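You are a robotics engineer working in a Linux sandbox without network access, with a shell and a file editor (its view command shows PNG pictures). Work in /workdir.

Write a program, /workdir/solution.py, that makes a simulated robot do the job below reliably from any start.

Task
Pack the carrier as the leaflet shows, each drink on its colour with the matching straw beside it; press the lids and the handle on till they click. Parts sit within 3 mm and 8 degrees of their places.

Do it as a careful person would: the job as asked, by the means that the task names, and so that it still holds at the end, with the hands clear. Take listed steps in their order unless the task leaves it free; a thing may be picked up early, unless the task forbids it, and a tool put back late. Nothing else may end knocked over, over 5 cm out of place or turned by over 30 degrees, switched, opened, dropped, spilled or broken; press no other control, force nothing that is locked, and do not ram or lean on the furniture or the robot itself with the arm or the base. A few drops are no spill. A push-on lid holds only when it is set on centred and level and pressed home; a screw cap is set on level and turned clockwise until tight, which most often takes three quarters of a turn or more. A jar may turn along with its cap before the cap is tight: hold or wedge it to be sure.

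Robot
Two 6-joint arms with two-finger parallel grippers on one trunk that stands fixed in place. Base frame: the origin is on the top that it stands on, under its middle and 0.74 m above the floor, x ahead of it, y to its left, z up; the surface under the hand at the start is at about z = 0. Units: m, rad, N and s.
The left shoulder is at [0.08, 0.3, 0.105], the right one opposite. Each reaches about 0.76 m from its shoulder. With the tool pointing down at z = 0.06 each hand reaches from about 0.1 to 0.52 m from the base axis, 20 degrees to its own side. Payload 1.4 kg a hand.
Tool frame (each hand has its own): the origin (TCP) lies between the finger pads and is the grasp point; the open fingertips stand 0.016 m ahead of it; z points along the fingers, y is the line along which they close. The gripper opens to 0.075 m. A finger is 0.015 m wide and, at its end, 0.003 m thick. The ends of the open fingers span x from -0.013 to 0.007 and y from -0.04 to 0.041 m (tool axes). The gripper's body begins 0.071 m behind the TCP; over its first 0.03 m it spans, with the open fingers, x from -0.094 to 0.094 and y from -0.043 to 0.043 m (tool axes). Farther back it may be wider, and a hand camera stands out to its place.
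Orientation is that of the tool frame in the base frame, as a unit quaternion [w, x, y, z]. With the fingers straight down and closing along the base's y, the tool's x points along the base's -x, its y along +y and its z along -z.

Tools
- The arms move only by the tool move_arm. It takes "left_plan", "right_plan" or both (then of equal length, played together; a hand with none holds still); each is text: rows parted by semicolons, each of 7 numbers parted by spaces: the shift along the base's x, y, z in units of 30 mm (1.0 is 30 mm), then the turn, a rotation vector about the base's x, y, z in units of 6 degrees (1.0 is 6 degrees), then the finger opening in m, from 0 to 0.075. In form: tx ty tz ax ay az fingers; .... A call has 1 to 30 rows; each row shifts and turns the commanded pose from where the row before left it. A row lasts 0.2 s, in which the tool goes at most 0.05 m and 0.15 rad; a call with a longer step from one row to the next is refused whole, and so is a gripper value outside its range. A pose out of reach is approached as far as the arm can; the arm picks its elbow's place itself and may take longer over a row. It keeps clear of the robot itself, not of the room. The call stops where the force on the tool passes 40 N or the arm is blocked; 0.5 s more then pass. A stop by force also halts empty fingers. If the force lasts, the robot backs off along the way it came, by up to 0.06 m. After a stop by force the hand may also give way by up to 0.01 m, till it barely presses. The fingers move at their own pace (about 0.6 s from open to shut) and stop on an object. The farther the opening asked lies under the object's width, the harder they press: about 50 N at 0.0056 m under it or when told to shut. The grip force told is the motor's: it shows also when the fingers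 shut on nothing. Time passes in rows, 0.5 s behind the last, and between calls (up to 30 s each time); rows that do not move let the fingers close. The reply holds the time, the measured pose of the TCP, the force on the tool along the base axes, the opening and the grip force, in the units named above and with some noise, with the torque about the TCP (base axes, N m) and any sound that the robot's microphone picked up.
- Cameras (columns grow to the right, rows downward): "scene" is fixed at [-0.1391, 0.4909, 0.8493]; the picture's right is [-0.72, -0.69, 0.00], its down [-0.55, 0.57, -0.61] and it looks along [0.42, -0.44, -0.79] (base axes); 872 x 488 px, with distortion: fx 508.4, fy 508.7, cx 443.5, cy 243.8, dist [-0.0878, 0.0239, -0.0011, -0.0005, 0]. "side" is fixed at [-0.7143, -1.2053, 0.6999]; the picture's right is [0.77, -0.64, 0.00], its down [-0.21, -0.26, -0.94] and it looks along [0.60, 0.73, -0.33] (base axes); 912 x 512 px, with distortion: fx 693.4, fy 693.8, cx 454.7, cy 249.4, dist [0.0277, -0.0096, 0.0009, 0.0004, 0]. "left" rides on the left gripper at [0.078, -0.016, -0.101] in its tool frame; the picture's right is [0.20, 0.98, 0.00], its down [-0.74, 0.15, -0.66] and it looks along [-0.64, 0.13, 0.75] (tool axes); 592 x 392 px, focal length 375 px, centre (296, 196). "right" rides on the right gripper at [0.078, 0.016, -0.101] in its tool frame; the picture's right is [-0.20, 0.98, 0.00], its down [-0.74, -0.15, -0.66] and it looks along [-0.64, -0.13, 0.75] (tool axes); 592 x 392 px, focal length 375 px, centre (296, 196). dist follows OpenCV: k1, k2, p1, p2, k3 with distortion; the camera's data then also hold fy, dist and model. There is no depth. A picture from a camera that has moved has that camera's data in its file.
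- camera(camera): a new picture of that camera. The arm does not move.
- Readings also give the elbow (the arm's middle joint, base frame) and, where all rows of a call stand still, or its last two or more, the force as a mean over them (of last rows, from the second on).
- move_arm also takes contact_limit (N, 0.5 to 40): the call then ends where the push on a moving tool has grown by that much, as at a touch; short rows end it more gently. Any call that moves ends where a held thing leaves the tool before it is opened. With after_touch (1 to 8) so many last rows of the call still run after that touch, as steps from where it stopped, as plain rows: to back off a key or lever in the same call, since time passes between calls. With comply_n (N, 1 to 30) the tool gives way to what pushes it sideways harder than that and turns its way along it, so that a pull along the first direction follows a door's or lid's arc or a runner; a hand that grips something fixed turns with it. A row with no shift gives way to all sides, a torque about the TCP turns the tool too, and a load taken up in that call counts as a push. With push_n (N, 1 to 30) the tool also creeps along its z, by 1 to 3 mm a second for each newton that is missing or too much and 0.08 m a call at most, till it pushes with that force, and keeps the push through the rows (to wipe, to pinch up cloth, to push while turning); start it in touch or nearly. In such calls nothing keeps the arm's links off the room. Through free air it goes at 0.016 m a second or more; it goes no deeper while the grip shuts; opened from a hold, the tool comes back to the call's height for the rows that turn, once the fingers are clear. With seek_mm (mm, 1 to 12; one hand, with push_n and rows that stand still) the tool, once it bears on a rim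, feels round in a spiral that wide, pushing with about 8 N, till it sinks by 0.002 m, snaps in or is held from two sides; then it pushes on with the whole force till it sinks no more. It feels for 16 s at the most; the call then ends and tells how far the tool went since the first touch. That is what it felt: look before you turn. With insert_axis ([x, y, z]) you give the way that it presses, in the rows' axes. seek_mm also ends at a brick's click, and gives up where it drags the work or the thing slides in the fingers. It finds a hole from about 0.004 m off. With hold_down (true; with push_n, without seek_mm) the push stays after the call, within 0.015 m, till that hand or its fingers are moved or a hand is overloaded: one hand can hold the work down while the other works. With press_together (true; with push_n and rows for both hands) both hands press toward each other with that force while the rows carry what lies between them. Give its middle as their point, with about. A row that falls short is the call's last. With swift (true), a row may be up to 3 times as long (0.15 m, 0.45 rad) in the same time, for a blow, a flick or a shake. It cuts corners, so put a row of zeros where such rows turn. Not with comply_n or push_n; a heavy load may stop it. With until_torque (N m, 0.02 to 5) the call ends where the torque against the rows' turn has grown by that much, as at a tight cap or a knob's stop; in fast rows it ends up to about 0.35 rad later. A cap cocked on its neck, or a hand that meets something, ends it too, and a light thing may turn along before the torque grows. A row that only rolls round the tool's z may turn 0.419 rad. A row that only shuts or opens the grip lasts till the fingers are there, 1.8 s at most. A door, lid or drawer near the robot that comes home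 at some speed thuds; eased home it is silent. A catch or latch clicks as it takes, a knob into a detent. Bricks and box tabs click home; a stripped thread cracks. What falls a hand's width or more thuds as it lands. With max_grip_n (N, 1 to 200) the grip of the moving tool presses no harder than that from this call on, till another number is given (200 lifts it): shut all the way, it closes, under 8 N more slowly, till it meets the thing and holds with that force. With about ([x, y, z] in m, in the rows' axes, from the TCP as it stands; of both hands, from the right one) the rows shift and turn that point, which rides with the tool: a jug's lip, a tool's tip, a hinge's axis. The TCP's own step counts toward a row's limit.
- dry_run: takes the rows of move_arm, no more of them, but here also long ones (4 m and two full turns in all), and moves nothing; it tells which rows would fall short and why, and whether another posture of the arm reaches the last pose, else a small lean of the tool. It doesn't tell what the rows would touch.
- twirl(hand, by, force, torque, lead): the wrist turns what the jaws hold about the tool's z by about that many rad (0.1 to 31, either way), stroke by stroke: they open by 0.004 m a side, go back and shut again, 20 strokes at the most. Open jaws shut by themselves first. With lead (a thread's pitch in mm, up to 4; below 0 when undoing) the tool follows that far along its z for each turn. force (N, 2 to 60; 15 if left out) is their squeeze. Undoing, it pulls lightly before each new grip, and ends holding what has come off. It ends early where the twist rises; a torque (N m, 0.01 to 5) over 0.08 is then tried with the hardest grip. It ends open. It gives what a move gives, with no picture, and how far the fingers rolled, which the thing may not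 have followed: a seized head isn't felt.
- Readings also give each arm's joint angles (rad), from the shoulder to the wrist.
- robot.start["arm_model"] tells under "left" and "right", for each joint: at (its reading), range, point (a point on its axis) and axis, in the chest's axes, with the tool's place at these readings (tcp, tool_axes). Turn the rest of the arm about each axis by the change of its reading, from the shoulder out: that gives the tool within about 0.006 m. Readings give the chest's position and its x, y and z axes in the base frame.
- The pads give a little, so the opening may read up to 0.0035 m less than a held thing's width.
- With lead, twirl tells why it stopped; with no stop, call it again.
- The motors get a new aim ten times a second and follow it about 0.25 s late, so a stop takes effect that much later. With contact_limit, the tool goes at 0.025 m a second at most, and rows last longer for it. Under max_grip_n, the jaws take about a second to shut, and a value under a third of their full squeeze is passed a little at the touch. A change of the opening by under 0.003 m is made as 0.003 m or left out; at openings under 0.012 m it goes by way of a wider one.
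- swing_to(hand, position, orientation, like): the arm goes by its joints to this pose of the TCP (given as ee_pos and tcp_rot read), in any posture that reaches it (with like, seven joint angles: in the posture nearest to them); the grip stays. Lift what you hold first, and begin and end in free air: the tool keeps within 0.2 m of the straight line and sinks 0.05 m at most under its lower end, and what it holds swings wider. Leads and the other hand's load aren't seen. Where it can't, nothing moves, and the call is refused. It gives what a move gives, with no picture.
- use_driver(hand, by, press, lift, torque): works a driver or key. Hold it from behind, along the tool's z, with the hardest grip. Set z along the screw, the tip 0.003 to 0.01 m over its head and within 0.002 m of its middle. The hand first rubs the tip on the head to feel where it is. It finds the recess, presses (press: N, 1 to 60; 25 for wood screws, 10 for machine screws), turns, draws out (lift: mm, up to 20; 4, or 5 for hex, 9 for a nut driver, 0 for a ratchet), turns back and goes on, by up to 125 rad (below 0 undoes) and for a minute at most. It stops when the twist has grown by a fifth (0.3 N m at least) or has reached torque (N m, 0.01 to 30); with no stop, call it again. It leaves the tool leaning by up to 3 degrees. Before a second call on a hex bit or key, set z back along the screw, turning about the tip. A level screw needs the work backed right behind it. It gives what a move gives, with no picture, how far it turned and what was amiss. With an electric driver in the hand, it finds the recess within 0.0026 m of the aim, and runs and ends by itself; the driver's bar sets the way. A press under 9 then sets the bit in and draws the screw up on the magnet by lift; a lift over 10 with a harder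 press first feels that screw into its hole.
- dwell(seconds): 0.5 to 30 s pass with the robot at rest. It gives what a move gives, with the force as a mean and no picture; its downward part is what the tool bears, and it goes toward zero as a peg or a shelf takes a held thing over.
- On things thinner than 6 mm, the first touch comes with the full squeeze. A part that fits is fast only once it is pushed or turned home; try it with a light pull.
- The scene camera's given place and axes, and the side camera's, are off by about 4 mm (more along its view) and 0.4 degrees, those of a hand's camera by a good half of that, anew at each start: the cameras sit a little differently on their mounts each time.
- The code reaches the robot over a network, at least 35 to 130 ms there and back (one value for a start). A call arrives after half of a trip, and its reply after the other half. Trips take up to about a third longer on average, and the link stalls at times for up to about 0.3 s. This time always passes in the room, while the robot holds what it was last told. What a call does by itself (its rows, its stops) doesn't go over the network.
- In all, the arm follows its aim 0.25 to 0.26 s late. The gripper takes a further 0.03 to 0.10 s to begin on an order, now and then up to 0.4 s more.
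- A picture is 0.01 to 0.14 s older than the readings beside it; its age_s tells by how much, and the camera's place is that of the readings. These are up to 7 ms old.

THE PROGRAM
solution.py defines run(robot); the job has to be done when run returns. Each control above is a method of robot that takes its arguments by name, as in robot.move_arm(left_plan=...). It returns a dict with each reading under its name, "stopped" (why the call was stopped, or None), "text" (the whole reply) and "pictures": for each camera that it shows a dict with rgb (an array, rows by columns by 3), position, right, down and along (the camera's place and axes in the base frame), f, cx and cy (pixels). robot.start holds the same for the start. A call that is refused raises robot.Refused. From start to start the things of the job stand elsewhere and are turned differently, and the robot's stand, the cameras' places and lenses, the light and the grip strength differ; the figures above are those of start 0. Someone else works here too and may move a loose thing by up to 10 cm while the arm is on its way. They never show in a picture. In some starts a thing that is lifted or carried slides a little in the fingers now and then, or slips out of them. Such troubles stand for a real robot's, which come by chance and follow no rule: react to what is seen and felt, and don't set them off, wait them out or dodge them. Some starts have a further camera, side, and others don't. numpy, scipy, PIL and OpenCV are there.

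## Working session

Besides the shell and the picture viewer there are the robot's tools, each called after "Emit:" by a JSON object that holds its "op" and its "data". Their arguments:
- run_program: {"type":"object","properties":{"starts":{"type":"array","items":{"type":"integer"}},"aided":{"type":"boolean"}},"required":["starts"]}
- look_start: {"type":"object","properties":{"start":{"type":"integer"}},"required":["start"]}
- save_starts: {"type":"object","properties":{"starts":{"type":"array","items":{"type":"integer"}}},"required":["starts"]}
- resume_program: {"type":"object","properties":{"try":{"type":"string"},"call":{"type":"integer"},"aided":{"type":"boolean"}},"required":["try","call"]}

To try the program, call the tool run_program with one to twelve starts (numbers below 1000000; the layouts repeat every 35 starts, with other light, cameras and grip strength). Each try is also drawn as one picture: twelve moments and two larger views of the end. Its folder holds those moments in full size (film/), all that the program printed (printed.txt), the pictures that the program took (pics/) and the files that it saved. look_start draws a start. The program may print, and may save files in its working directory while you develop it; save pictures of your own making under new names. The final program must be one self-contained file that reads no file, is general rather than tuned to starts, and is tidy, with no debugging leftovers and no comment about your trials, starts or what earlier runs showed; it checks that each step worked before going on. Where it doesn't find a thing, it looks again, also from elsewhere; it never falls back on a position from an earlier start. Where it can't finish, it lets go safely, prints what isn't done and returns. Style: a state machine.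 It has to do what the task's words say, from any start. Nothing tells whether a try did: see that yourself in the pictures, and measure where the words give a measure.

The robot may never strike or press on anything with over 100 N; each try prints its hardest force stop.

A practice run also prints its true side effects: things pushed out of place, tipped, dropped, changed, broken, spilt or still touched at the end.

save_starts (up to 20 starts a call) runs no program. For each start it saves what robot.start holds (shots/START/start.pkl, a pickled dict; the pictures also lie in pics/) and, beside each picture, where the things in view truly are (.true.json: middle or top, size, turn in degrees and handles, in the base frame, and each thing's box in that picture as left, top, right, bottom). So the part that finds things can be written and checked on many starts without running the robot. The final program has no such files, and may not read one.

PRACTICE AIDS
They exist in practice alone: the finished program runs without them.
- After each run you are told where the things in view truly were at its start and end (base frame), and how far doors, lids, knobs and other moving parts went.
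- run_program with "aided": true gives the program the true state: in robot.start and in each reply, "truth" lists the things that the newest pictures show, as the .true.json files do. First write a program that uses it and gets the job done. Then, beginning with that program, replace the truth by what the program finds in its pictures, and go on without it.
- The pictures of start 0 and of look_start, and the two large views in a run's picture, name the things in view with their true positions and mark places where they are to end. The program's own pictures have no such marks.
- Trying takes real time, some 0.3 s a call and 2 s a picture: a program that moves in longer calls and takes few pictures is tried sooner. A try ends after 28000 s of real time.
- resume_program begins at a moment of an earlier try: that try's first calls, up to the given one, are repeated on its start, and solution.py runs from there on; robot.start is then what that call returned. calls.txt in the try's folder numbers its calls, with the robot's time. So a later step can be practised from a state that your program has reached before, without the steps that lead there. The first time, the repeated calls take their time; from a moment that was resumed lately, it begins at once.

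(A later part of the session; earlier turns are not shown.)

```bash
cd /workdir && wc -l src/* && cat src/p1_geometry* src/p2_parts*
```

```text
  208 src/p1_geometry.py
  105 src/p2_parts.py
  307 src/p3_vision.py
  117 src/p4_arm.py
  345 src/p5_belief.py
  307 src/p6_plan.py
  100 src/p7_pilot.py
  354 src/p8_job.py
 1843 total
"""Pack the drinks carrier as its leaflet shows.

The hand cameras' pictures are matched against outlines of the known parts. One Kalman filter turns
the matches into the poses of all parts and a calibration of both arms. Grips and routes are planned
against that belief, and a state machine takes the parts in the leaflet's order, checking each step.
Lengths are in metres and angles in radians, except where a table says millimetres or degrees.
"""
import contextlib
import itertools
from dataclasses import dataclass, field
from enum import Enum

import cv2
import numpy as np
from scipy.ndimage import gaussian_filter1d, maximum_filter1d
from scipy.spatial import ConvexHull, cKDTree
from scipy.spatial.transform import Rotation

MM = 0.001
DEG = np.pi / 180
X_AXIS, Y_AXIS, UP = np.eye(3)
RANDOM = np.random.default_rng(0)
norm = np.linalg.norm
inverse = np.linalg.inv


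# ---------------------------------------------------------------- poses and solids

def pose(place=(0, 0, 0), turn=(0, 0, 0)):
    """4x4 poses from places and rotation vectors."""
    place, turn = np.broadcast_arrays(np.asarray(place, float), np.asarray(turn, float))
    result = np.zeros(place.shape[:-1] + (4, 4))
    result[..., :3, :3] = Rotation.from_rotvec(np.array(turn).reshape(-1, 3)).as_matrix().reshape(place.shape + (3,))
    result[..., :3, 3] = place
    result[..., 3, 3] = 1
    return result


def frame(x, y, z, place):
    """4x4 poses from three axes and a place."""
    result = np.zeros(np.shape(place)[:-1] + (4, 4))
    result[..., :3, :] = np.stack(np.broadcast_arrays(x, y, z, place), -1)
    result[..., 3, 3] = 1
    return result


def about(axis, angles):
    return pose(turn=np.multiply.outer(angles, axis))


def step(twist):
    return pose(twist[..., :3], twist[..., 3:])


def twist_of(change):
    return np.r_[change[:3, 3], Rotation.from_matrix(change[:3, :3]).as_rotvec()]


def apply(where, points):
    return points @ np.swapaxes(where[..., :3, :3], -1, -2) + where[..., None, :3, 3]


def adjoint(where):
    """Carries a twist (shift, turn) from the frame `where` into its parent frame."""
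    axes = where[:3, :3]
    return np.block([[axes, np.cross(where[:3, 3], axes.T).T], [np.zeros((3, 3)), axes]])


def step_rates(parent, twist):
    """The twists in the outer frame that the six numbers of `twist` give the pose parent @ step(twist)."""
    return np.c_[adjoint(parent)[:, :3], adjoint(parent @ pose(twist[:3], twist[3:] / 2))[:, 3:]]


def unit(vectors):
    return vectors / np.maximum(norm(vectors, axis=-1, keepdims=True), 1e-12)


def spread(shift_mm, turn_deg):
    """Covariance of a twist."""
    return np.diag(np.r_[np.broadcast_to(shift_mm, 3) * MM, np.broadcast_to(turn_deg, 3) * DEG] ** 2)


def thinned(points, spacing):
    """Indices of one point from each cell of a grid."""
    return np.sort(np.unique(np.floor(points / spacing).astype(int), axis=0, return_index=True)[1])


class Solid:
    """A convex body: its corners, bounding planes and points spread over its skin. One with a colour is
    looked for in pictures; `look` tells how its outline shows, if not by that colour ("" for not at all)."""

    def __init__(self, corners_mm, colour=None, look=None):
        self.colour, self.look = colour, colour if look is None else look
        self.corners = np.asarray(corners_mm, float) * MM
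        hull = ConvexHull(self.corners)
        faces = self.corners[hull.simplices]
        areas = norm(np.cross(faces[:, 1] - faces[:, 0], faces[:, 2] - faces[:, 0]), axis=1)
        bevels = unit(np.array([n for n in itertools.product((0, -1, 1), repeat=3) if any(n)], float))
        normals = []
        for normal in np.vstack([hull.equations[np.argsort(-areas)[:100], :3], bevels]):
            if not normals or (np.array(normals) @ normal).max() < 0.975:
                normals.append(normal)
        self.normals = np.array(normals)
        self.offsets = (self.corners @ self.normals.T).max(0)
        self.middle = (self.corners.min(0) + self.corners.max(0)) / 2
        self.radius = norm(self.corners - self.middle, axis=1).max()
        count = int(areas.sum() / (4 * MM) ** 2)
        shares = RANDOM.dirichlet([0.5] * 3, count)[..., None]
        skin = np.vstack([self.corners, (faces[RANDOM.choice(len(faces), count, p=areas / areas.sum())] * shares).sum(1)])
        self.skin = skin[thinned(skin - self.middle, 9 * MM)]

    def gap(self, points):
        """How far the points lie outside (never more than their true distance)."""
        return (points @ self.normals.T - self.offsets).max(-1)

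    def crossed(self, start, ends, grow=0.0, reach=1.0):
        """Whether the lines from start to the ends, scaled by reach, pass through the body."""
        outside = self.normals @ start - self.offsets - grow
        rate = (ends - start) @ self.normals.T
        at = -outside / np.where(np.abs(rate) < 1e-12, 1e-12, rate)
        return np.where(rate < 0, at, 0).max(1) < np.where(rate >= 0, at, reach).min(1).clip(None, reach)


def lathe(profile, colour=None, look=None, at=(0, 0)):
    """A round solid from (radius, height) pairs in mm."""
    angles = np.arange(48) * 2 * np.pi / 48
    return Solid([(at[0] + r * np.cos(a), at[1] + r * np.sin(a), z) for r, z in profile for a in angles], colour, look)


def block(low, high, rounding=0.0, colour=None, look=None):
    """A box between two corners in mm, its edges rounded by one radius or one for each axis."""
    low, high = np.array(low, float) + rounding, np.array(high, float) - rounding
    octant = np.unique(unit(np.array([n for n in itertools.product((0, 1, 2), repeat=3) if any(n)], float)), axis=0)
    corners = [np.where(side, high + octant * rounding, low - octant * rounding) for side in itertools.product((0, 1), repeat=3)]
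    return Solid(np.unique(np.vstack(corners).round(3), axis=0), colour, look)


def loop(middle, half, rounding):
    """Points and outward normals, about 3 mm apart, round a level rounded rectangle given in mm."""
    angles = np.arange(64) * 2 * np.pi / 64 + np.pi / 64
    ways = np.c_[np.cos(angles), np.sin(angles)]
    corners = np.sign(ways) * (np.array(half, float) - rounding) + ways * rounding
    corners = np.vstack([corners, corners[:1]])
    run = np.r_[0, norm(np.diff(corners, axis=0), axis=1).cumsum()]
    at = np.linspace(0, run[-1], int(run[-1] / 3), endpoint=False)
    here, ahead, behind = (np.stack([np.interp(at + d, run, c, period=run[-1]) for c in corners.T], 1) for d in (0, 0.5, -0.5))
    return (np.c_[here, 0 * at] + middle) * MM, unit(np.cross(np.c_[ahead - behind, 0 * at], UP))


# ---------------------------------------------------------------- the arms' build

UPPER_ARM, FOREARM, FOREARM_RISE, WRIST, HAND, CRANK, SHOULDER_OUT = 0.264, 0.245, 0.06, 0.074, 0.1663, 0.044, 0.02
JOINTS = [0, 1, 3, 4, 5, 6]
JOINT_ZERO = np.array([0, 0, 0, 0, np.pi / 2, 0])
JOINT_SIGN = {"left": np.array([-1, 1, 1, 1, 1, -1]), "right": np.array([1, 1, 1, 1, -1, 1])}


def forward(q):
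    """Tool poses over the arm's base, and the joints' axes and places, for joint angles of any batch shape."""
    sin, cos = np.sin(q)[..., None], np.cos(q)[..., None]
    out = cos[..., 0, :] * X_AXIS + sin[..., 0, :] * Y_AXIS
    side = np.cross(UP, out)

    def pitched(angle):
        return np.sin(angle)[..., None] * out + np.cos(angle)[..., None] * UP

    _, upper, fore, wrist = np.moveaxis(np.cumsum(q[..., :4] * [0, 1, 1, 1], -1), -1, 0)
    shoulder = SHOULDER_OUT * out
    elbow = shoulder + UPPER_ARM * pitched(upper)
    bend = elbow + FOREARM * pitched(fore) + FOREARM_RISE * pitched(fore - np.pi / 2)
    swivel = bend + WRIST * pitched(wrist)
    under = pitched(wrist + np.pi / 2)
    z = cos[..., 4, :] * pitched(wrist) + sin[..., 4, :] * side
    x = cos[..., 5, :] * under + sin[..., 5, :] * np.cross(z, under)
    axes = np.stack([UP + 0 * out, side, side, side, -under, z], -2)
    places = np.stack([0 * out, shoulder, elbow, bend, swivel, swivel], -2)
    return frame(x, np.cross(z, x), z, swivel + HAND * z + CRANK * x), axes, places


def backward(tool):
    """Joint angles for tool poses over the arm's base; NaN where out of reach."""
    x, z = tool[..., :3, 0], tool[..., :3, 2]
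    swivel = tool[..., :3, 3] - HAND * z - CRANK * x
    heading = np.arctan2(swivel[..., 1], swivel[..., 0])
    out = np.stack([np.cos(heading), np.sin(heading), 0 * heading], -1)
    wrist = np.pi / 2 + np.arctan2(-z[..., 2], (z * out).sum(-1))
    ahead = (swivel * out).sum(-1) - SHOULDER_OUT - WRIST * np.sin(wrist)
    above = swivel[..., 2] - WRIST * np.cos(wrist)
    span = np.hypot(FOREARM, FOREARM_RISE)
    folded = (ahead ** 2 + above ** 2 - UPPER_ARM ** 2 - span ** 2) / (2 * UPPER_ARM * span)
    fold = np.arccos(np.where(np.abs(folded) < 0.98, folded, np.nan))
    upper = np.arctan2(ahead, above) - np.arctan2(span * np.sin(fold), UPPER_ARM + span * np.cos(fold))
    elbow = fold + np.arctan2(FOREARM_RISE, FOREARM)
    under = np.cos(wrist)[..., None] * out - np.sin(wrist)[..., None] * UP
    swing = np.arcsin(np.clip((z * np.cross(UP, out)).sum(-1), -1, 1))
    roll = np.arctan2((x * np.cross(z, under)).sum(-1), (x * under).sum(-1))
    return np.stack([heading, upper, elbow, wrist - upper - elbow, swing, roll], -1)


def weight_torque(q):
    """Rough torque of the arm's own weight on each joint, by which the links sag."""
    tool, axes, places = forward(q)
    loads = [(1, 1.2, places[..., 1:3, :].mean(-2)), (2, 1.0, places[..., 2:4, :].mean(-2)), (3, 0.4, places[..., 4, :]),
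             (4, 0.4, places[..., 5, :]), (5, 0.7, (tool @ [0.05, 0, -0.1, 1])[..., :3])]
    return sum((np.arange(6) <= joint) * mass * 9.81 * (np.cross(UP, at[..., None, :] - places) * axes).sum(-1)
               for joint, mass, at in loads)


# ---------------------------------------------------------------- the hand and the parts (mm)

OPEN = 0.075
CAMERA_PLACE, CAMERA_ALONG = np.array([0.078, -0.0162, -0.101]), unit(np.array([-0.6427, 0.1332, 0.7544]))
FINGER_CUTS = [(14.9, 6.4, -4.2, 0, 2.8), (2.2, 7.5, -15.9, 0, 2.9), (-12.7, 6.9, -29.2, 0.8, 7.4), (-55.1, 6.8, -66.2, 3.2, 25.2),
               (-71, 7.5, -66, 3.2, 24.8)]


def camera_mount(side):
    mirror = [1, 1 if side == "left" else -1, 1]
    along = CAMERA_ALONG * mirror
    right = unit(np.cross(UP, along)) * -1
    return frame(right, np.cross(along, right), along, CAMERA_PLACE * mirror)


def finger(sign, cuts=FINGER_CUTS):
    """Blade and root of one finger, from cuts (z, x near, x far, y inner, y outer)."""
    return [Solid([(x, sign * y, z) for z, *xs, inner, outer in part for x in xs for y in (inner, outer)], "grey")
            for part in (cuts[:3], cuts[2:])]


def palm(side):
    y = -16 if side == "left" else 16
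    return [block((-94, -45, -103), (11, 45, -69)), lathe([(33, -100), (33, -185)], at=(-44, 0)),
            block((0, y - 10, -112), (70, y + 10, -92)), block((62, y - 15, -117), (94, y + 15, -85))]


FINGERS = {sign: finger(sign) for sign in (-1, 1)}
PALMS = {side: palm(side) for side in JOINT_SIGN}

COLOURS = {"green": (1, 1), "blue": (1, -1), "yellow": (-1, -1), "pink": (-1, 1)}
FLOOR, TRAY = 7.7, 3.0
WELLS = {colour: (61 * x, 43 * y) for colour, (x, y) in COLOURS.items()}
SOCKETS = {colour: (111 * x, 66 * y) for colour, (x, y) in COLOURS.items()}
RIMS = ([((*at, 26.7), (26.7, 26.7), 26.7) for at in WELLS.values()] + [((*at, 43), (9.1, 9.1), 9.1) for at in SOCKETS.values()]
        + [((107, 0, 22.6), (17.1, 17.1), 17.1), ((0, 0, 24.7), (14.1, 38.1), 5.5)] + [((0, y, 22.8), (9.95, 8.9), 5.2) for y in (-68, 68)])


def ring(middle, half, rounding):
    x, y, z = middle
    points = loop((x, y, 0), np.add(half, 1), rounding + 1)[0] / MM
    return Solid(np.vstack([points, points + z * UP]))


@dataclass(eq=False)
class Grip:
    """A place to hold a part (mm), the axis that the fingers close along, the width there, and how much it is disliked."""
    point: tuple
    axis: np.ndarray
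    width: float
    cost: float = 0.0


@dataclass(eq=False)
class Kind:
    """A sort of part. Its frame has the origin under its middle and z up; the first solid is the one searched for."""
    name: str
    solids: list
    grips: list = field(default_factory=list)
    round: bool = True
    squeeze: float = 25.0                        # N
    max_tilt: float = 50 * DEG                   # while carried
    depth: float = 0.0                           # how far it goes down into its seat
    press: float = 0.0                           # N to press it home, if it clicks
    stand: list = field(default_factory=list)    # the sleeves it is handed out in
    rims: dict = field(default_factory=dict)     # level edges that are no part of its silhouette
    marks: dict = field(default_factory=dict)    # points of another colour

    def __post_init__(self):
        self.skin = np.vstack([solid.skin for solid in self.solids])
        self.foot = self.skin[self.skin[:, 2] < 25 * MM]


def circles(*rings):
    """Points and outward normals of level circles, each given as (radius, height)."""
    return [np.vstack(column) for column in zip(*(loop((0, 0, z), (r, r), r) for r, z in rings))]


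def drink(colour):
    solids = [lathe([(21.5, 1.1), (26.5, 76)], colour, "plain"), lathe([(26.5, 76), (27, 81.4)]), lathe([(20, 80), (23, 85)])]
    rims = {"plain": circles((26.1, 81.4)), "richer": circles((22.2, 21.2), (24.1, 51.15)), "paler": circles((22.9, 33.6), (24.8, 62.55))}
    return Kind("drink", solids, [Grip((0, 0, 72), Y_AXIS, 52)], squeeze=15, max_tilt=12 * DEG, depth=19 * MM, rims=rims)


def straw(colour):
    return Kind("straw", [lathe([(6, 0), (6, 150)], colour)], [Grip((0, 0, z), Y_AXIS, 12, (z - 70) / 100) for z in (70, 85, 100, 115, 135)],
                squeeze=15, depth=35.3 * MM, stand=[lathe([(9.9, 0.3), (9.9, 30.2)], "grey")])


LID = Kind("lid", [lathe([(29.6, 0), (29.6, 8.3)], "white", "grey"), lathe([(21, 8), (17.8, 22.2)], "white", "grey")],
           [Grip((0, 0, z), Y_AXIS, 39, (z - 25) / 10) for z in (25.5, 28)], depth=6 * MM, press=32,
           rims={"lit face": circles((17.8, 22.2), (29.7, 8.1))})
BOTTLE = Kind("bottle", [lathe([(14, 0), (14, 51), (10.5, 59)], "brown", "plain"), lathe([(9, 59), (9, 72)], "white", "grey")],
              [Grip((0, 0, 53), Y_AXIS, 28), Grip((0, 0, 76), Y_AXIS, 18, 1.0)], depth=15 * MM)
PACK = Kind("ice pack", [block((-11.2, -35.3, 0), (11.2, 35.3, 70), 5.5, "blue")], [Grip((0, 0, z), X_AXIS, 22, (z - 58) / 20) for z in (58, 68)],
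            round=False, depth=17 * MM)
HANDLE = Kind("handle", [block((-9.2, -75, 125), (9.2, 75, 142.5), 5.3, "orange")]
              + [block((-7, y - 6, 0), (7, y + 6, 132), (2, 2, 0), "orange") for y in (-68, 68)],
              [Grip((0, y, 134), X_AXIS, 18, (y / 35) ** 2) for y in (0, -25, 25, -50, 50)] + [Grip((0, y, 134), UP, 17, 1 + (y / 35) ** 2) for y in (0, -30, 30)],
              round=False, squeeze=200, depth=15 * MM, press=34, stand=[block((-11, y - 10, 0), (11, y + 10, 13)) for y in (-68, 68)])
CARRIER = Kind("carrier", [block((-129, -84, 0), (129, 84, 21.5), (11, 11, 0), "teal", "")] + [ring(*rim) for rim in RIMS], round=False,
               rims={"rim": [np.vstack(column) for column in zip(*(loop(*rim) for rim in RIMS))], "teal": loop((0, 0, 22), (128.6, 83.6), 11)},
               marks={colour: loop((*at, FLOOR), (8, 8), 8)[0] for colour, at in WELLS.items()})
```

```bash
cd /workdir && cat src/p8_job*
```

```text
# ---------------------------------------------------------------- the job

State = Enum("State", "RAISE SURVEY CHOOSE APPROACH GRASP LIFT CARRY ALIGN INSERT PRESS RELEASE CHECK RECOVER LET_GO INSPECT FINISH DONE")
TABLE_GRID = np.array([(x, y, z) for x in np.arange(0.1, 0.52, 0.04) for y in np.arange(-0.6, 0.75, 0.04) for z in (0.0, 0.09)])
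LID_SEAT = 78.5 * MM
HOVER = 0.014                       # over a seat's rim at the end of a carry
MOST_STRAIN, LEAST_PRESS = 0.26, 17    # rad that a joint's aim may lead; N under which nothing clicks
MOST_SETBACKS, MOST_LOOKS = 10, 40      # for one task; for one part that isn't found


@dataclass(eq=False)
class Task:
    """One seat to fill: the step of the leaflet and the parts that would do."""
    name: str
    step: int
    parts: list
    seat: Seat
    clicked: Thing = None
    setbacks: int = 0

    def __post_init__(self):
        for part in self.parts:
            part.seats.append(self.seat)


def leaflet():
    """All parts, and the tasks that the leaflet sets."""
    carrier = Thing("carrier", CARRIER)
    drinks = {colour: Thing(f"{colour} drink", drink(colour)) for colour in COLOURS}
    lids = [Thing(f"lid {k + 1}", LID) for k in range(len(COLOURS))]

    def into_carrier(step_number, thing, place):
        return Task(thing.name, step_number, [thing], Seat(carrier, pose(np.array([*place, FLOOR]) * MM), thing.kind.depth))

    tasks = [into_carrier(2, drinks[colour], WELLS[colour]) for colour in COLOURS]
    tasks += [Task(f"lid of the {colour} drink", 3, lids, Seat(drinks[colour], pose(LID_SEAT * UP), LID.depth)) for colour in COLOURS]
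    tasks += [into_carrier(4, Thing("bottle", BOTTLE), (107, 0)), into_carrier(4, Thing("ice pack", PACK), (0, 0))]
    tasks += [into_carrier(5, Thing(f"{colour} straw", straw(colour)), SOCKETS[colour]) for colour in COLOURS]
    tasks += [into_carrier(6, Thing("handle", HANDLE), (0, 0))]
    return [carrier] + list(dict.fromkeys(part for task in tasks for part in task.parts)), tasks


def tolerance(shift_mm, turn_deg):
    """The matrix that scales an error so that it is one at these sizes."""
    return np.sqrt(inverse(spread(shift_mm, turn_deg)))


class Job:
    """The state machine. Each state is a method that returns the next state."""

    def __init__(self, robot):
        self.arms = [Arm(robot, side) for side in JOINT_SIGN]
        things, self.tasks = leaflet()
        self.belief = Belief(self.arms, things)
        self.pilot = Pilot(self.belief)
        self.carrier = self.belief.carrier
        self.times_seen = np.zeros(len(TABLE_GRID))
        self.task = self.part = self.plan = self.arm = self.goal = None
        self.spin = np.eye(4)               # how the part is turned in its seat
        self.lift = 0.0
        self.entries = self.troubles = 0    # with the present grip
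        self.stray_setbacks = self.inspections = 0

    def run(self, state=State.RAISE):
        while state is not State.DONE:
            try:
                state = getattr(self, f"on_{state.name.lower()}")()
            except Blocked as trouble:
                state = self.setback(trouble)
        for task in self.tasks:
            if not self.done(task):
                print(f"not done: {task.name}")

    # ---- helpers

    def setback(self, why, then=State.RECOVER):
        print(f"{self.task.name if self.task else 'looking round'}: {why}")
        self.troubles += 1
        if self.task:
            self.task.setbacks += 1
        else:
            self.stray_setbacks += 1
        return then if max(self.troubles, self.stray_setbacks) < 2 * MOST_SETBACKS else State.DONE

    def sits(self, part, seat):
        sideways, up, tilt = self.belief.offset(part, seat)
        return sideways < 5 * MM and up < max(5 * MM, 0.4 * seat.depth) and tilt < 8 * DEG

    def done(self, task):
        return any(part.parent is task.seat.host and not part.missing and self.sits(part, task.seat)
                   and (task.clicked is part or not part.kind.press) for part in task.parts)

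    def spare_parts(self, task):
        """The parts that a task could be done with now."""
        host = task.seat.host
        ready = host.local is not None and not host.missing and (host is self.carrier or host.parent is self.carrier)
        return [part for part in task.parts if ready and part.local is not None and not part.missing and part.parent in (None, host)]

    def holding(self):
        return self.part is not None and self.part.parent is self.arm and self.arm.gripped > 0

    def clicked(self):
        if self.part.kind.press and self.goal is self.task.seat and "snap" in self.arm.heard:
            self.task.clicked = self.part
        return self.task.clicked is self.part

    def other_arm(self):
        return next(arm for arm in self.arms if arm is not self.arm)

    def grasp_pose(self, back=0.0):
        return self.belief.where(self.part) @ self.plan.hold @ pose(-back * UP)

    def in_hand(self):
        return inverse(self.belief.where(self.arm)) @ self.belief.where(self.part)

    def seat_pose(self, height):
        """The tool's pose with the part that high over its goal."""
        return pose(height * UP) @ self.belief.where(self.goal) @ self.spin @ inverse(self.in_hand())

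    def entry_pose(self):
        """The tool's pose just over the goal's rim, from which a dip takes the part in squarely."""
        return self.pilot.before_dip(self.arm, self.seat_pose(self.goal.depth - 2 * MM), self.in_hand()[:3, 3], 7 * MM)

    def look_at(self, parts):
        """Looks at parts from a new place."""
        targets = np.vstack([apply(self.belief.where(part), part.kind.skin[RANDOM.integers(len(part.kind.skin), size=30)]) for part in parts])
        self.pilot.inspect(self.arms, targets, (0.17, 0.32))

    def interest(self, wanted):
        """How much a look at each point of the table's grid is worth."""
        def near(things, radius):
            places = np.array([self.belief.where(thing)[:3, 3] for thing in things]).reshape(-1, 1, 3)
            return np.exp(-0.5 * (norm((TABLE_GRID - places)[..., :2], axis=2) / radius) ** 2).max(0, initial=0)

        if self.carrier.local is None:
            return np.exp(-np.abs(TABLE_GRID - [0.35, 0.1, 0]).sum(1) / 0.1) * 0.3 ** self.times_seen
        loose = [thing for thing in self.belief.known() if thing.parent is None and thing is not self.carrier]
        missing = [thing for thing in wanted if thing.missing]
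        worth = 0.01 + any(thing.local is None for thing in wanted) * (0.15 + near(loose, 0.07))
        worth += 3 * near(missing, 0.06) + 0.3 * near(missing, 0.2)
        worth += 3 * near([thing for thing in wanted if thing.local is not None and not thing.missing], 0.03)
        return worth * 0.3 ** self.times_seen

    # ---- states

    def on_raise(self):
        for arm in self.arms:
            arm.follow([arm.q - 0.5 * np.eye(6)[1]], LADEN)
            arm.set_jaws(OPEN)
        return State.SURVEY

    def on_survey(self):
        """Looks round until every part has been seen twice, and the carrier by both hands."""
        idle = [arm for arm in self.arms if self.pilot.load(arm) is None]
        blind = [arm for arm in idle if not self.belief.carrier_views[arm]]
        for thing in self.belief.things:
            thing.vain_looks = thing.vain_looks + 1 if not thing.found or thing is self.carrier and blind else 0
        wanted = [thing for thing in self.belief.things if 0 < thing.vain_looks <= MOST_LOOKS]
        self.pilot.floor = TALLEST if wanted else 0.0
        if not wanted:
            self.times_seen[:] = 0
            return State.CHOOSE
        if blind and self.carrier in wanted and self.carrier.local is not None and not self.carrier.missing:
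            seen = self.pilot.inspect(blind, apply(self.belief.where(self.carrier), CARRIER.rims["rim"][0][::8]), (0.2, 0.32))
        else:
            seen = self.pilot.inspect(idle, TABLE_GRID, (0.24, 0.38), self.interest(wanted))
        if seen:
            self.times_seen += self.belief.sees(*seen, TABLE_GRID)
        return State.SURVEY

    def on_choose(self):
        """Picks the next seat of the leaflet's current step, and the best way to fill it."""
        if self.holding():
            return State.CARRY
        self.task = self.part = None
        waiting = [task for task in self.tasks if task.setbacks < MOST_SETBACKS and self.spare_parts(task) and not self.done(task)]
        if not waiting:
            return State.INSPECT
        self.task = min(waiting, key=lambda task: (task.step, task.setbacks // 3, -self.belief.where(task.seat)[0, 3]))
        self.part = min(self.spare_parts(self.task), key=lambda part: self.belief.offset(part, self.task.seat)[0])
        self.plan = best_plan(self.belief, self.part, self.task.seat, whim=0.5 * max(0, self.task.setbacks - 1))
        self.troubles = 0
        if self.plan is None:
            return self.setback("no grip reaches both the part and its seat", State.SURVEY)
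        self.arm, self.goal = self.plan.arm, self.plan.goal
        self.belief.heed = [self.carrier, self.part, self.task.seat.host]
        return State.APPROACH

    def on_approach(self):
        """Brings the open fingers round the part, looking again at each stage."""
        arm, part = self.arm, self.part
        planned, first_look = self.belief.where(part), self.belief.looks + 1
        self.pilot.park(self.other_arm())
        arm.set_jaws(jaw_room(self.plan.grip))
        if not self.pilot.travel(arm, self.pilot.space(arm).joints(self.grasp_pose(BACK_OFF))):
            return self.setback("no way to the part", State.SURVEY)
        for back in (0.03, 0.0):
            self.belief.look(arm)
            part.missing |= back == 0 and part.seen_at < first_look
            if part.missing or norm(apply(self.belief.where(part) - planned, part.kind.skin), axis=1).max() > 0.02:
                return self.setback("the part isn't where it was")
            self.pilot.slide(arm, self.grasp_pose(back))
        return State.GRASP

    def on_grasp(self):
        arm, part, grip = self.arm, self.part, self.plan.grip
        self.belief.look(arm)
        if part.missing or norm(self.pilot.error(arm, self.grasp_pose(), np.zeros(3))[:3]) > 0.018:
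            return self.setback("the part isn't between the fingers")
        axes = np.kron(np.eye(2), self.grasp_pose()[:3, :3].T)
        self.pilot.settle(arm, self.grasp_pose(), np.zeros(3), tolerance((1.8, 1.0, 1.8), (1.2, 3, 1.2)) @ axes)
        arm.set_jaws(0, part.kind.squeeze)
        if abs(arm.opening / MM - grip.width) > 6:
            part.missing = True
            return self.setback(f"the fingers closed to {arm.opening / MM:.0f} mm")
        resting = part.parent is self.goal.host and part.kind.press and self.sits(part, self.goal)
        self.spin = about(UP, np.pi * (self.belief.where(part)[:3, 0] @ self.belief.where(self.goal)[:3, 0] < 0))
        if part.kind.round:
            self.spin = about(UP, twist_of(inverse(self.belief.where(self.goal)) @ self.belief.where(part))[5])
        self.lift = lift_height(part)
        self.belief.leave_stand(part)
        self.belief.take(part, arm, grip)
        arm.gripped, arm.heard, self.task.clicked, self.entries, self.troubles = arm.opening, "", None, 0, 0
        return State.PRESS if resting else State.LIFT

    def on_lift(self):
        self.pilot.slide(self.arm, pose(self.lift * UP) @ self.belief.where(self.arm))
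        self.belief.look(self.arm)
        return State.CARRY

    def on_carry(self):
        """Takes the part to just over its goal, turned the way that leaves the hand most room."""
        if self.troubles >= 3 or self.carrier.missing:
            self.goal = self.part.home
        self.pilot.park(self.other_arm())
        space = Space(self.belief, self.arm, self.arm.opening + JAW_ROOM / 2, ignore=[self.part])
        turns, height = spins(self.part.kind), self.goal.depth + HOVER
        costs = space.effort(pick_stages(self.belief.where(self.goal) @ turns @ inverse(self.in_hand()), height), least=0.0)
        for k in np.argsort(costs)[:4]:
            self.spin = turns[k]
            if np.isfinite(costs[k]) and self.pilot.travel(self.arm, space.joints(self.seat_pose(height))):
                self.entries = 0
                return State.ALIGN
        return self.setback("no way to the seat")

    def on_align(self):
        """Measures the part against its goal, with the other hand's camera too if need be, and centres it over the rim."""
        arm, part, goal = self.arm, self.part, self.goal
        self.belief.look(arm)
        sideways, _, tilt = self.belief.offset(part, goal)
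        if self.carrier.missing or goal.host and goal.host.missing or sideways > 0.02 or tilt > 12 * DEG:
            return self.setback("the part isn't over its seat")
        self.pilot.slide(arm, self.entry_pose())
        self.belief.look(arm)
        if goal.host and norm(self.belief.doubt(part, goal.host)[:2]) > 0.9 * MM or self.entries > 0:
            targets = apply(self.belief.where(part), part.kind.foot)
            self.pilot.inspect([self.other_arm()], targets, (0.15, 0.3), shuns=unit(targets.mean(0) - self.belief.camera(arm)[:3, 3]))
            self.pilot.park(self.other_arm())
        dither = pose(RANDOM.normal(size=3) * [1, 1, 0] * 0.8 * MM * (self.entries > 1))
        scale = tolerance((0.8, 0.8, 2.0), (1.5, 1.5, 10 if part.kind.round else 0.8))
        self.pilot.settle(arm, dither @ self.entry_pose(), self.in_hand()[:3, 3], scale)
        return State.INSERT

    def on_insert(self):
        arm, part, goal = self.arm, self.part, self.goal
        self.entries += 1
        self.pilot.dip(arm, self.in_hand()[:3, 3], self.belief.offset(part, goal)[1] - goal.depth + 0.01)
        if goal.depth > 0.01 and self.belief.offset(part, goal)[1] < goal.depth - 5 * MM:
            self.pilot.slide(arm, self.seat_pose(-3 * MM), SLOW / 2)
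        self.belief.look(arm)
        presses = part.kind.press and goal is self.task.seat
        if self.belief.offset(part, goal)[1] < max(3.6 * MM, 0.3 * goal.depth) or presses and part.kind.round and self.entries > 2:
            return State.PRESS if presses else State.RELEASE
        return State.ALIGN if self.entries < 4 else self.setback("the part doesn't go in")

    def on_press(self):
        """Presses ever harder until the click. A hand that leans too far for that lets go, and a better grip is taken."""
        arm, force = self.arm, self.part.kind.press
        start, strain = arm.aim.copy(), self.pilot.strain(arm, self.in_hand()[:3, 3], -UP)
        most = min(force, MOST_STRAIN / np.abs(strain).max())
        steps_left = 2
        for level in np.linspace(0.25, 1, 7) * most if most > LEAST_PRESS else []:
            arm.send(np.linspace(arm.aim, start + level * strain, 4)[1:])
            steps_left -= self.clicked()
            if not steps_left:
                break
        arm.relax()
        return State.RELEASE if self.clicked() or most < 0.75 * force or self.entries > 2 else State.ALIGN

    def on_release(self):
        arm = self.arm
        self.belief.give(self.part, self.goal)
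        arm.set_jaws(arm.opening + JAW_ROOM * (0.6 if self.goal.host else 1), self.part.kind.squeeze)
        self.pilot.slide(arm, self.belief.where(arm) @ pose(-BACK_OFF * UP))
        return State.CHECK

    def on_check(self):
        """Sees that the part is where it was left."""
        first_look = self.belief.looks + 1
        self.belief.look(self.arm)
        for _ in range(2):
            if self.part.seen_at < first_look:
                self.look_at([self.part])
        if self.done(self.task):
            return State.SURVEY
        if self.goal is not self.task.seat or self.sits(self.part, self.goal) and not self.part.missing:
            return self.setback("set down, to be gripped anew", State.SURVEY)
        return self.setback("the part doesn't sit in its place", State.SURVEY)

    def on_recover(self):
        """Gets the hand clear after trouble."""
        if self.part is None:
            return State.SURVEY
        arm = self.arm
        arm.relax()
        if self.holding() and self.clicked():
            return State.RELEASE
        if self.holding() and self.troubles >= 6:
            return State.LET_GO
        if self.holding():
            self.pilot.ease(arm, max(0.01, self.goal.depth + HOVER - self.belief.offset(self.part, self.goal)[1]) * UP)
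            return State.SURVEY
        if self.part.parent is arm:
            self.belief.lose(self.part)
        arm.set_jaws(max(jaw_room(self.plan.grip), arm.opening + JAW_ROOM / 2))
        self.pilot.ease(arm, -BACK_OFF * self.belief.where(arm)[:3, 2])
        return State.SURVEY

    def on_let_go(self):
        """Lowers a part that can't be brought anywhere as far as it goes, and leaves it there."""
        if self.troubles < 8:
            self.pilot.ease(self.arm, -0.2 * UP)
        self.arm.set_jaws(jaw_room(self.plan.grip))
        return State.RECOVER

    def on_inspect(self):
        """Looks the packed carrier over once more."""
        self.belief.heed, first_look = self.belief.things, self.belief.looks + 1
        done = [task for task in self.tasks if self.done(task)]
        self.inspections += 1
        for _ in range(4):
            unseen = [thing for thing in self.belief.things if thing.parent is not None and thing.seen_at < first_look]
            if unseen:
                self.look_at(unseen)
        return State.FINISH if self.inspections > 2 or all(self.done(task) for task in done) else State.SURVEY

    def on_finish(self):
        for arm in self.arms:
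            self.pilot.park(arm)
        return State.DONE


def run(robot):
    Job(robot).run()
```

```bash
cd /workdir && cat src/p7_pilot*
```

```text
# ---------------------------------------------------------------- moving by the belief

FAST, LADEN, SLOW = 0.16, 0.11, 0.04
LANDING_NOISE = np.array([2.0, 2.5, 3.0, 3.0, 2.5, 2.5]) / 1000
SMALLEST_STEP = np.array([4, 4, 8, 6, 4, 4]) / 1000
JOINT_SETS = np.array(list(itertools.product((0, 1), repeat=6)))[1:]
PARKED = {"left": np.array([55, -20, 95, 45, 0, 0]) * DEG, "right": np.array([-55, -20, 95, 45, 0, 0]) * DEG}


def best_joint_steps(rates, error):
    """The joint steps that leave the least error, given that a joint can't step finely and lands roughly."""
    designs = rates * JOINT_SETS[:, None]
    steps = np.linalg.solve(designs.swapaxes(1, 2) @ designs + np.eye(6) / 0.03 ** 2, (error @ designs)[..., None])[..., 0]
    steps = np.sign(steps) * np.maximum(np.abs(steps), SMALLEST_STEP) * JOINT_SETS
    costs = ((steps @ rates.T - error) ** 2).sum(1) + JOINT_SETS @ (norm(rates, axis=0) * LANDING_NOISE) ** 2
    return steps[costs.argmin()]


class Pilot:
    """Moves the arms to true poses, as far as the belief knows them."""

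    def __init__(self, belief):
        self.belief = belief
        self.floor = TALLEST      # ways are kept over this height

    def load(self, arm):
        return next((thing for thing in self.belief.things if thing.parent is arm), None)

    def space(self, arm):
        return Space(self.belief, arm, arm.opening, self.load(arm), floor=self.floor)

    def travel(self, arm, goal):
        """Goes to a posture round all obstacles. False if there is no way."""
        route = self.space(arm).route(self.belief.joints(arm), goal)
        for posture in [] if route is None else route:
            arm.follow([self.belief.readings(arm, posture)], LADEN if self.load(arm) else FAST)
        return route is not None

    def slide(self, arm, tool, speed=SLOW):
        """Moves the tool in a straight line to a pose, or as far as it reaches."""
        start = self.belief.where(arm)
        tools = start @ step(np.linspace(0, 1, 7)[1:, None] * twist_of(inverse(start) @ tool))
        path = backward(inverse(self.belief.base(arm)) @ tools)
        path = path[np.isfinite(path).all(1)]
        if len(path):
            arm.follow(self.belief.readings(arm, path), speed)

    def ease(self, arm, shift):
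        """Shifts the tool by so much, or as far as the room round it doesn't get tighter."""
        space = self.space(arm)
        q = space.joints(pose(np.linspace(0, 1, 25)[:, None] * shift) @ self.belief.where(arm))
        q = q[np.logical_and.accumulate(np.isfinite(q).all(1))]
        if len(q):
            gaps = space.clearance(q)
            self.slide(arm, space.tools(q[np.logical_and.accumulate(gaps >= min(gaps[0] - 3 * MM, 2 * MM))][-1]))

    def levers(self, arm, point):
        """How each joint shifts a point of the tool and turns the tool, in the table's axes."""
        at = apply(self.belief.where(arm), np.array([point]))[0]
        return adjoint(pose(-at)) @ self.belief.rates(arm)[:, self.belief.slots[arm][OFFSET]]

    def dip(self, arm, point, depth):
        """Lowers a point of the tool by the shoulder alone. The other joints stay stuck, so it doesn't wander sideways."""
        arm.follow([arm.q - depth / self.levers(arm, point)[2, 1] * np.eye(6)[1]], SLOW / 2)

    def before_dip(self, arm, tool, point, depth):
        """The pose from which a dip of that depth ends at the tool pose given."""
        at, lever = pose(apply(tool, np.array([point]))[0]), self.levers(arm, point)[:, 1]
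        return at @ step(depth * lever / lever[2]) @ inverse(at) @ tool

    def error(self, arm, tool, point):
        """The shift of a point of the tool and the turn, in the table's axes, that lead to a pose."""
        now = self.belief.where(arm)
        return np.r_[((tool - now) @ [*point, 1])[:3], twist_of(tool @ inverse(now))[3:]]

    def settle(self, arm, tool, point, scale, tries=8):
        """Creeps until the error, multiplied by the matrix `scale`, is under one. Returns what is left of it."""
        for attempt in range(tries + 1):
            error = scale @ self.error(arm, tool, point)
            if norm(error) < 1 + 0.06 * attempt or attempt == tries:
                return norm(error)
            arm.creep(best_joint_steps(scale @ self.levers(arm, point), error))

    def strain(self, arm, point, force):
        """How far the joints' aims have to lead for a point of the tool to bear on something with a force (N, table's axes)."""
        return force @ self.levers(arm, point)[:3] / STIFFNESS

    def park(self, arm):
        return np.abs(self.belief.joints(arm) - PARKED[arm.side]).max() < 0.15 or self.travel(arm, PARKED[arm.side])

    def inspect(self, arms, targets, distances, weights=None, shuns=None):
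        """Has the best placed of the arms look at the target points. Returns that arm and its picture, or None."""
        weights = np.ones(len(targets)) if weights is None else weights
        choices = [(share, arm, q) for arm in arms for share, q in self.space(arm).viewpoints(targets, weights, distances, shuns)[:3]]
        for _, arm, q in sorted(choices, key=lambda choice: -choice[0]):
            if self.travel(arm, q):
                return arm, self.belief.look(arm)
        return None
```

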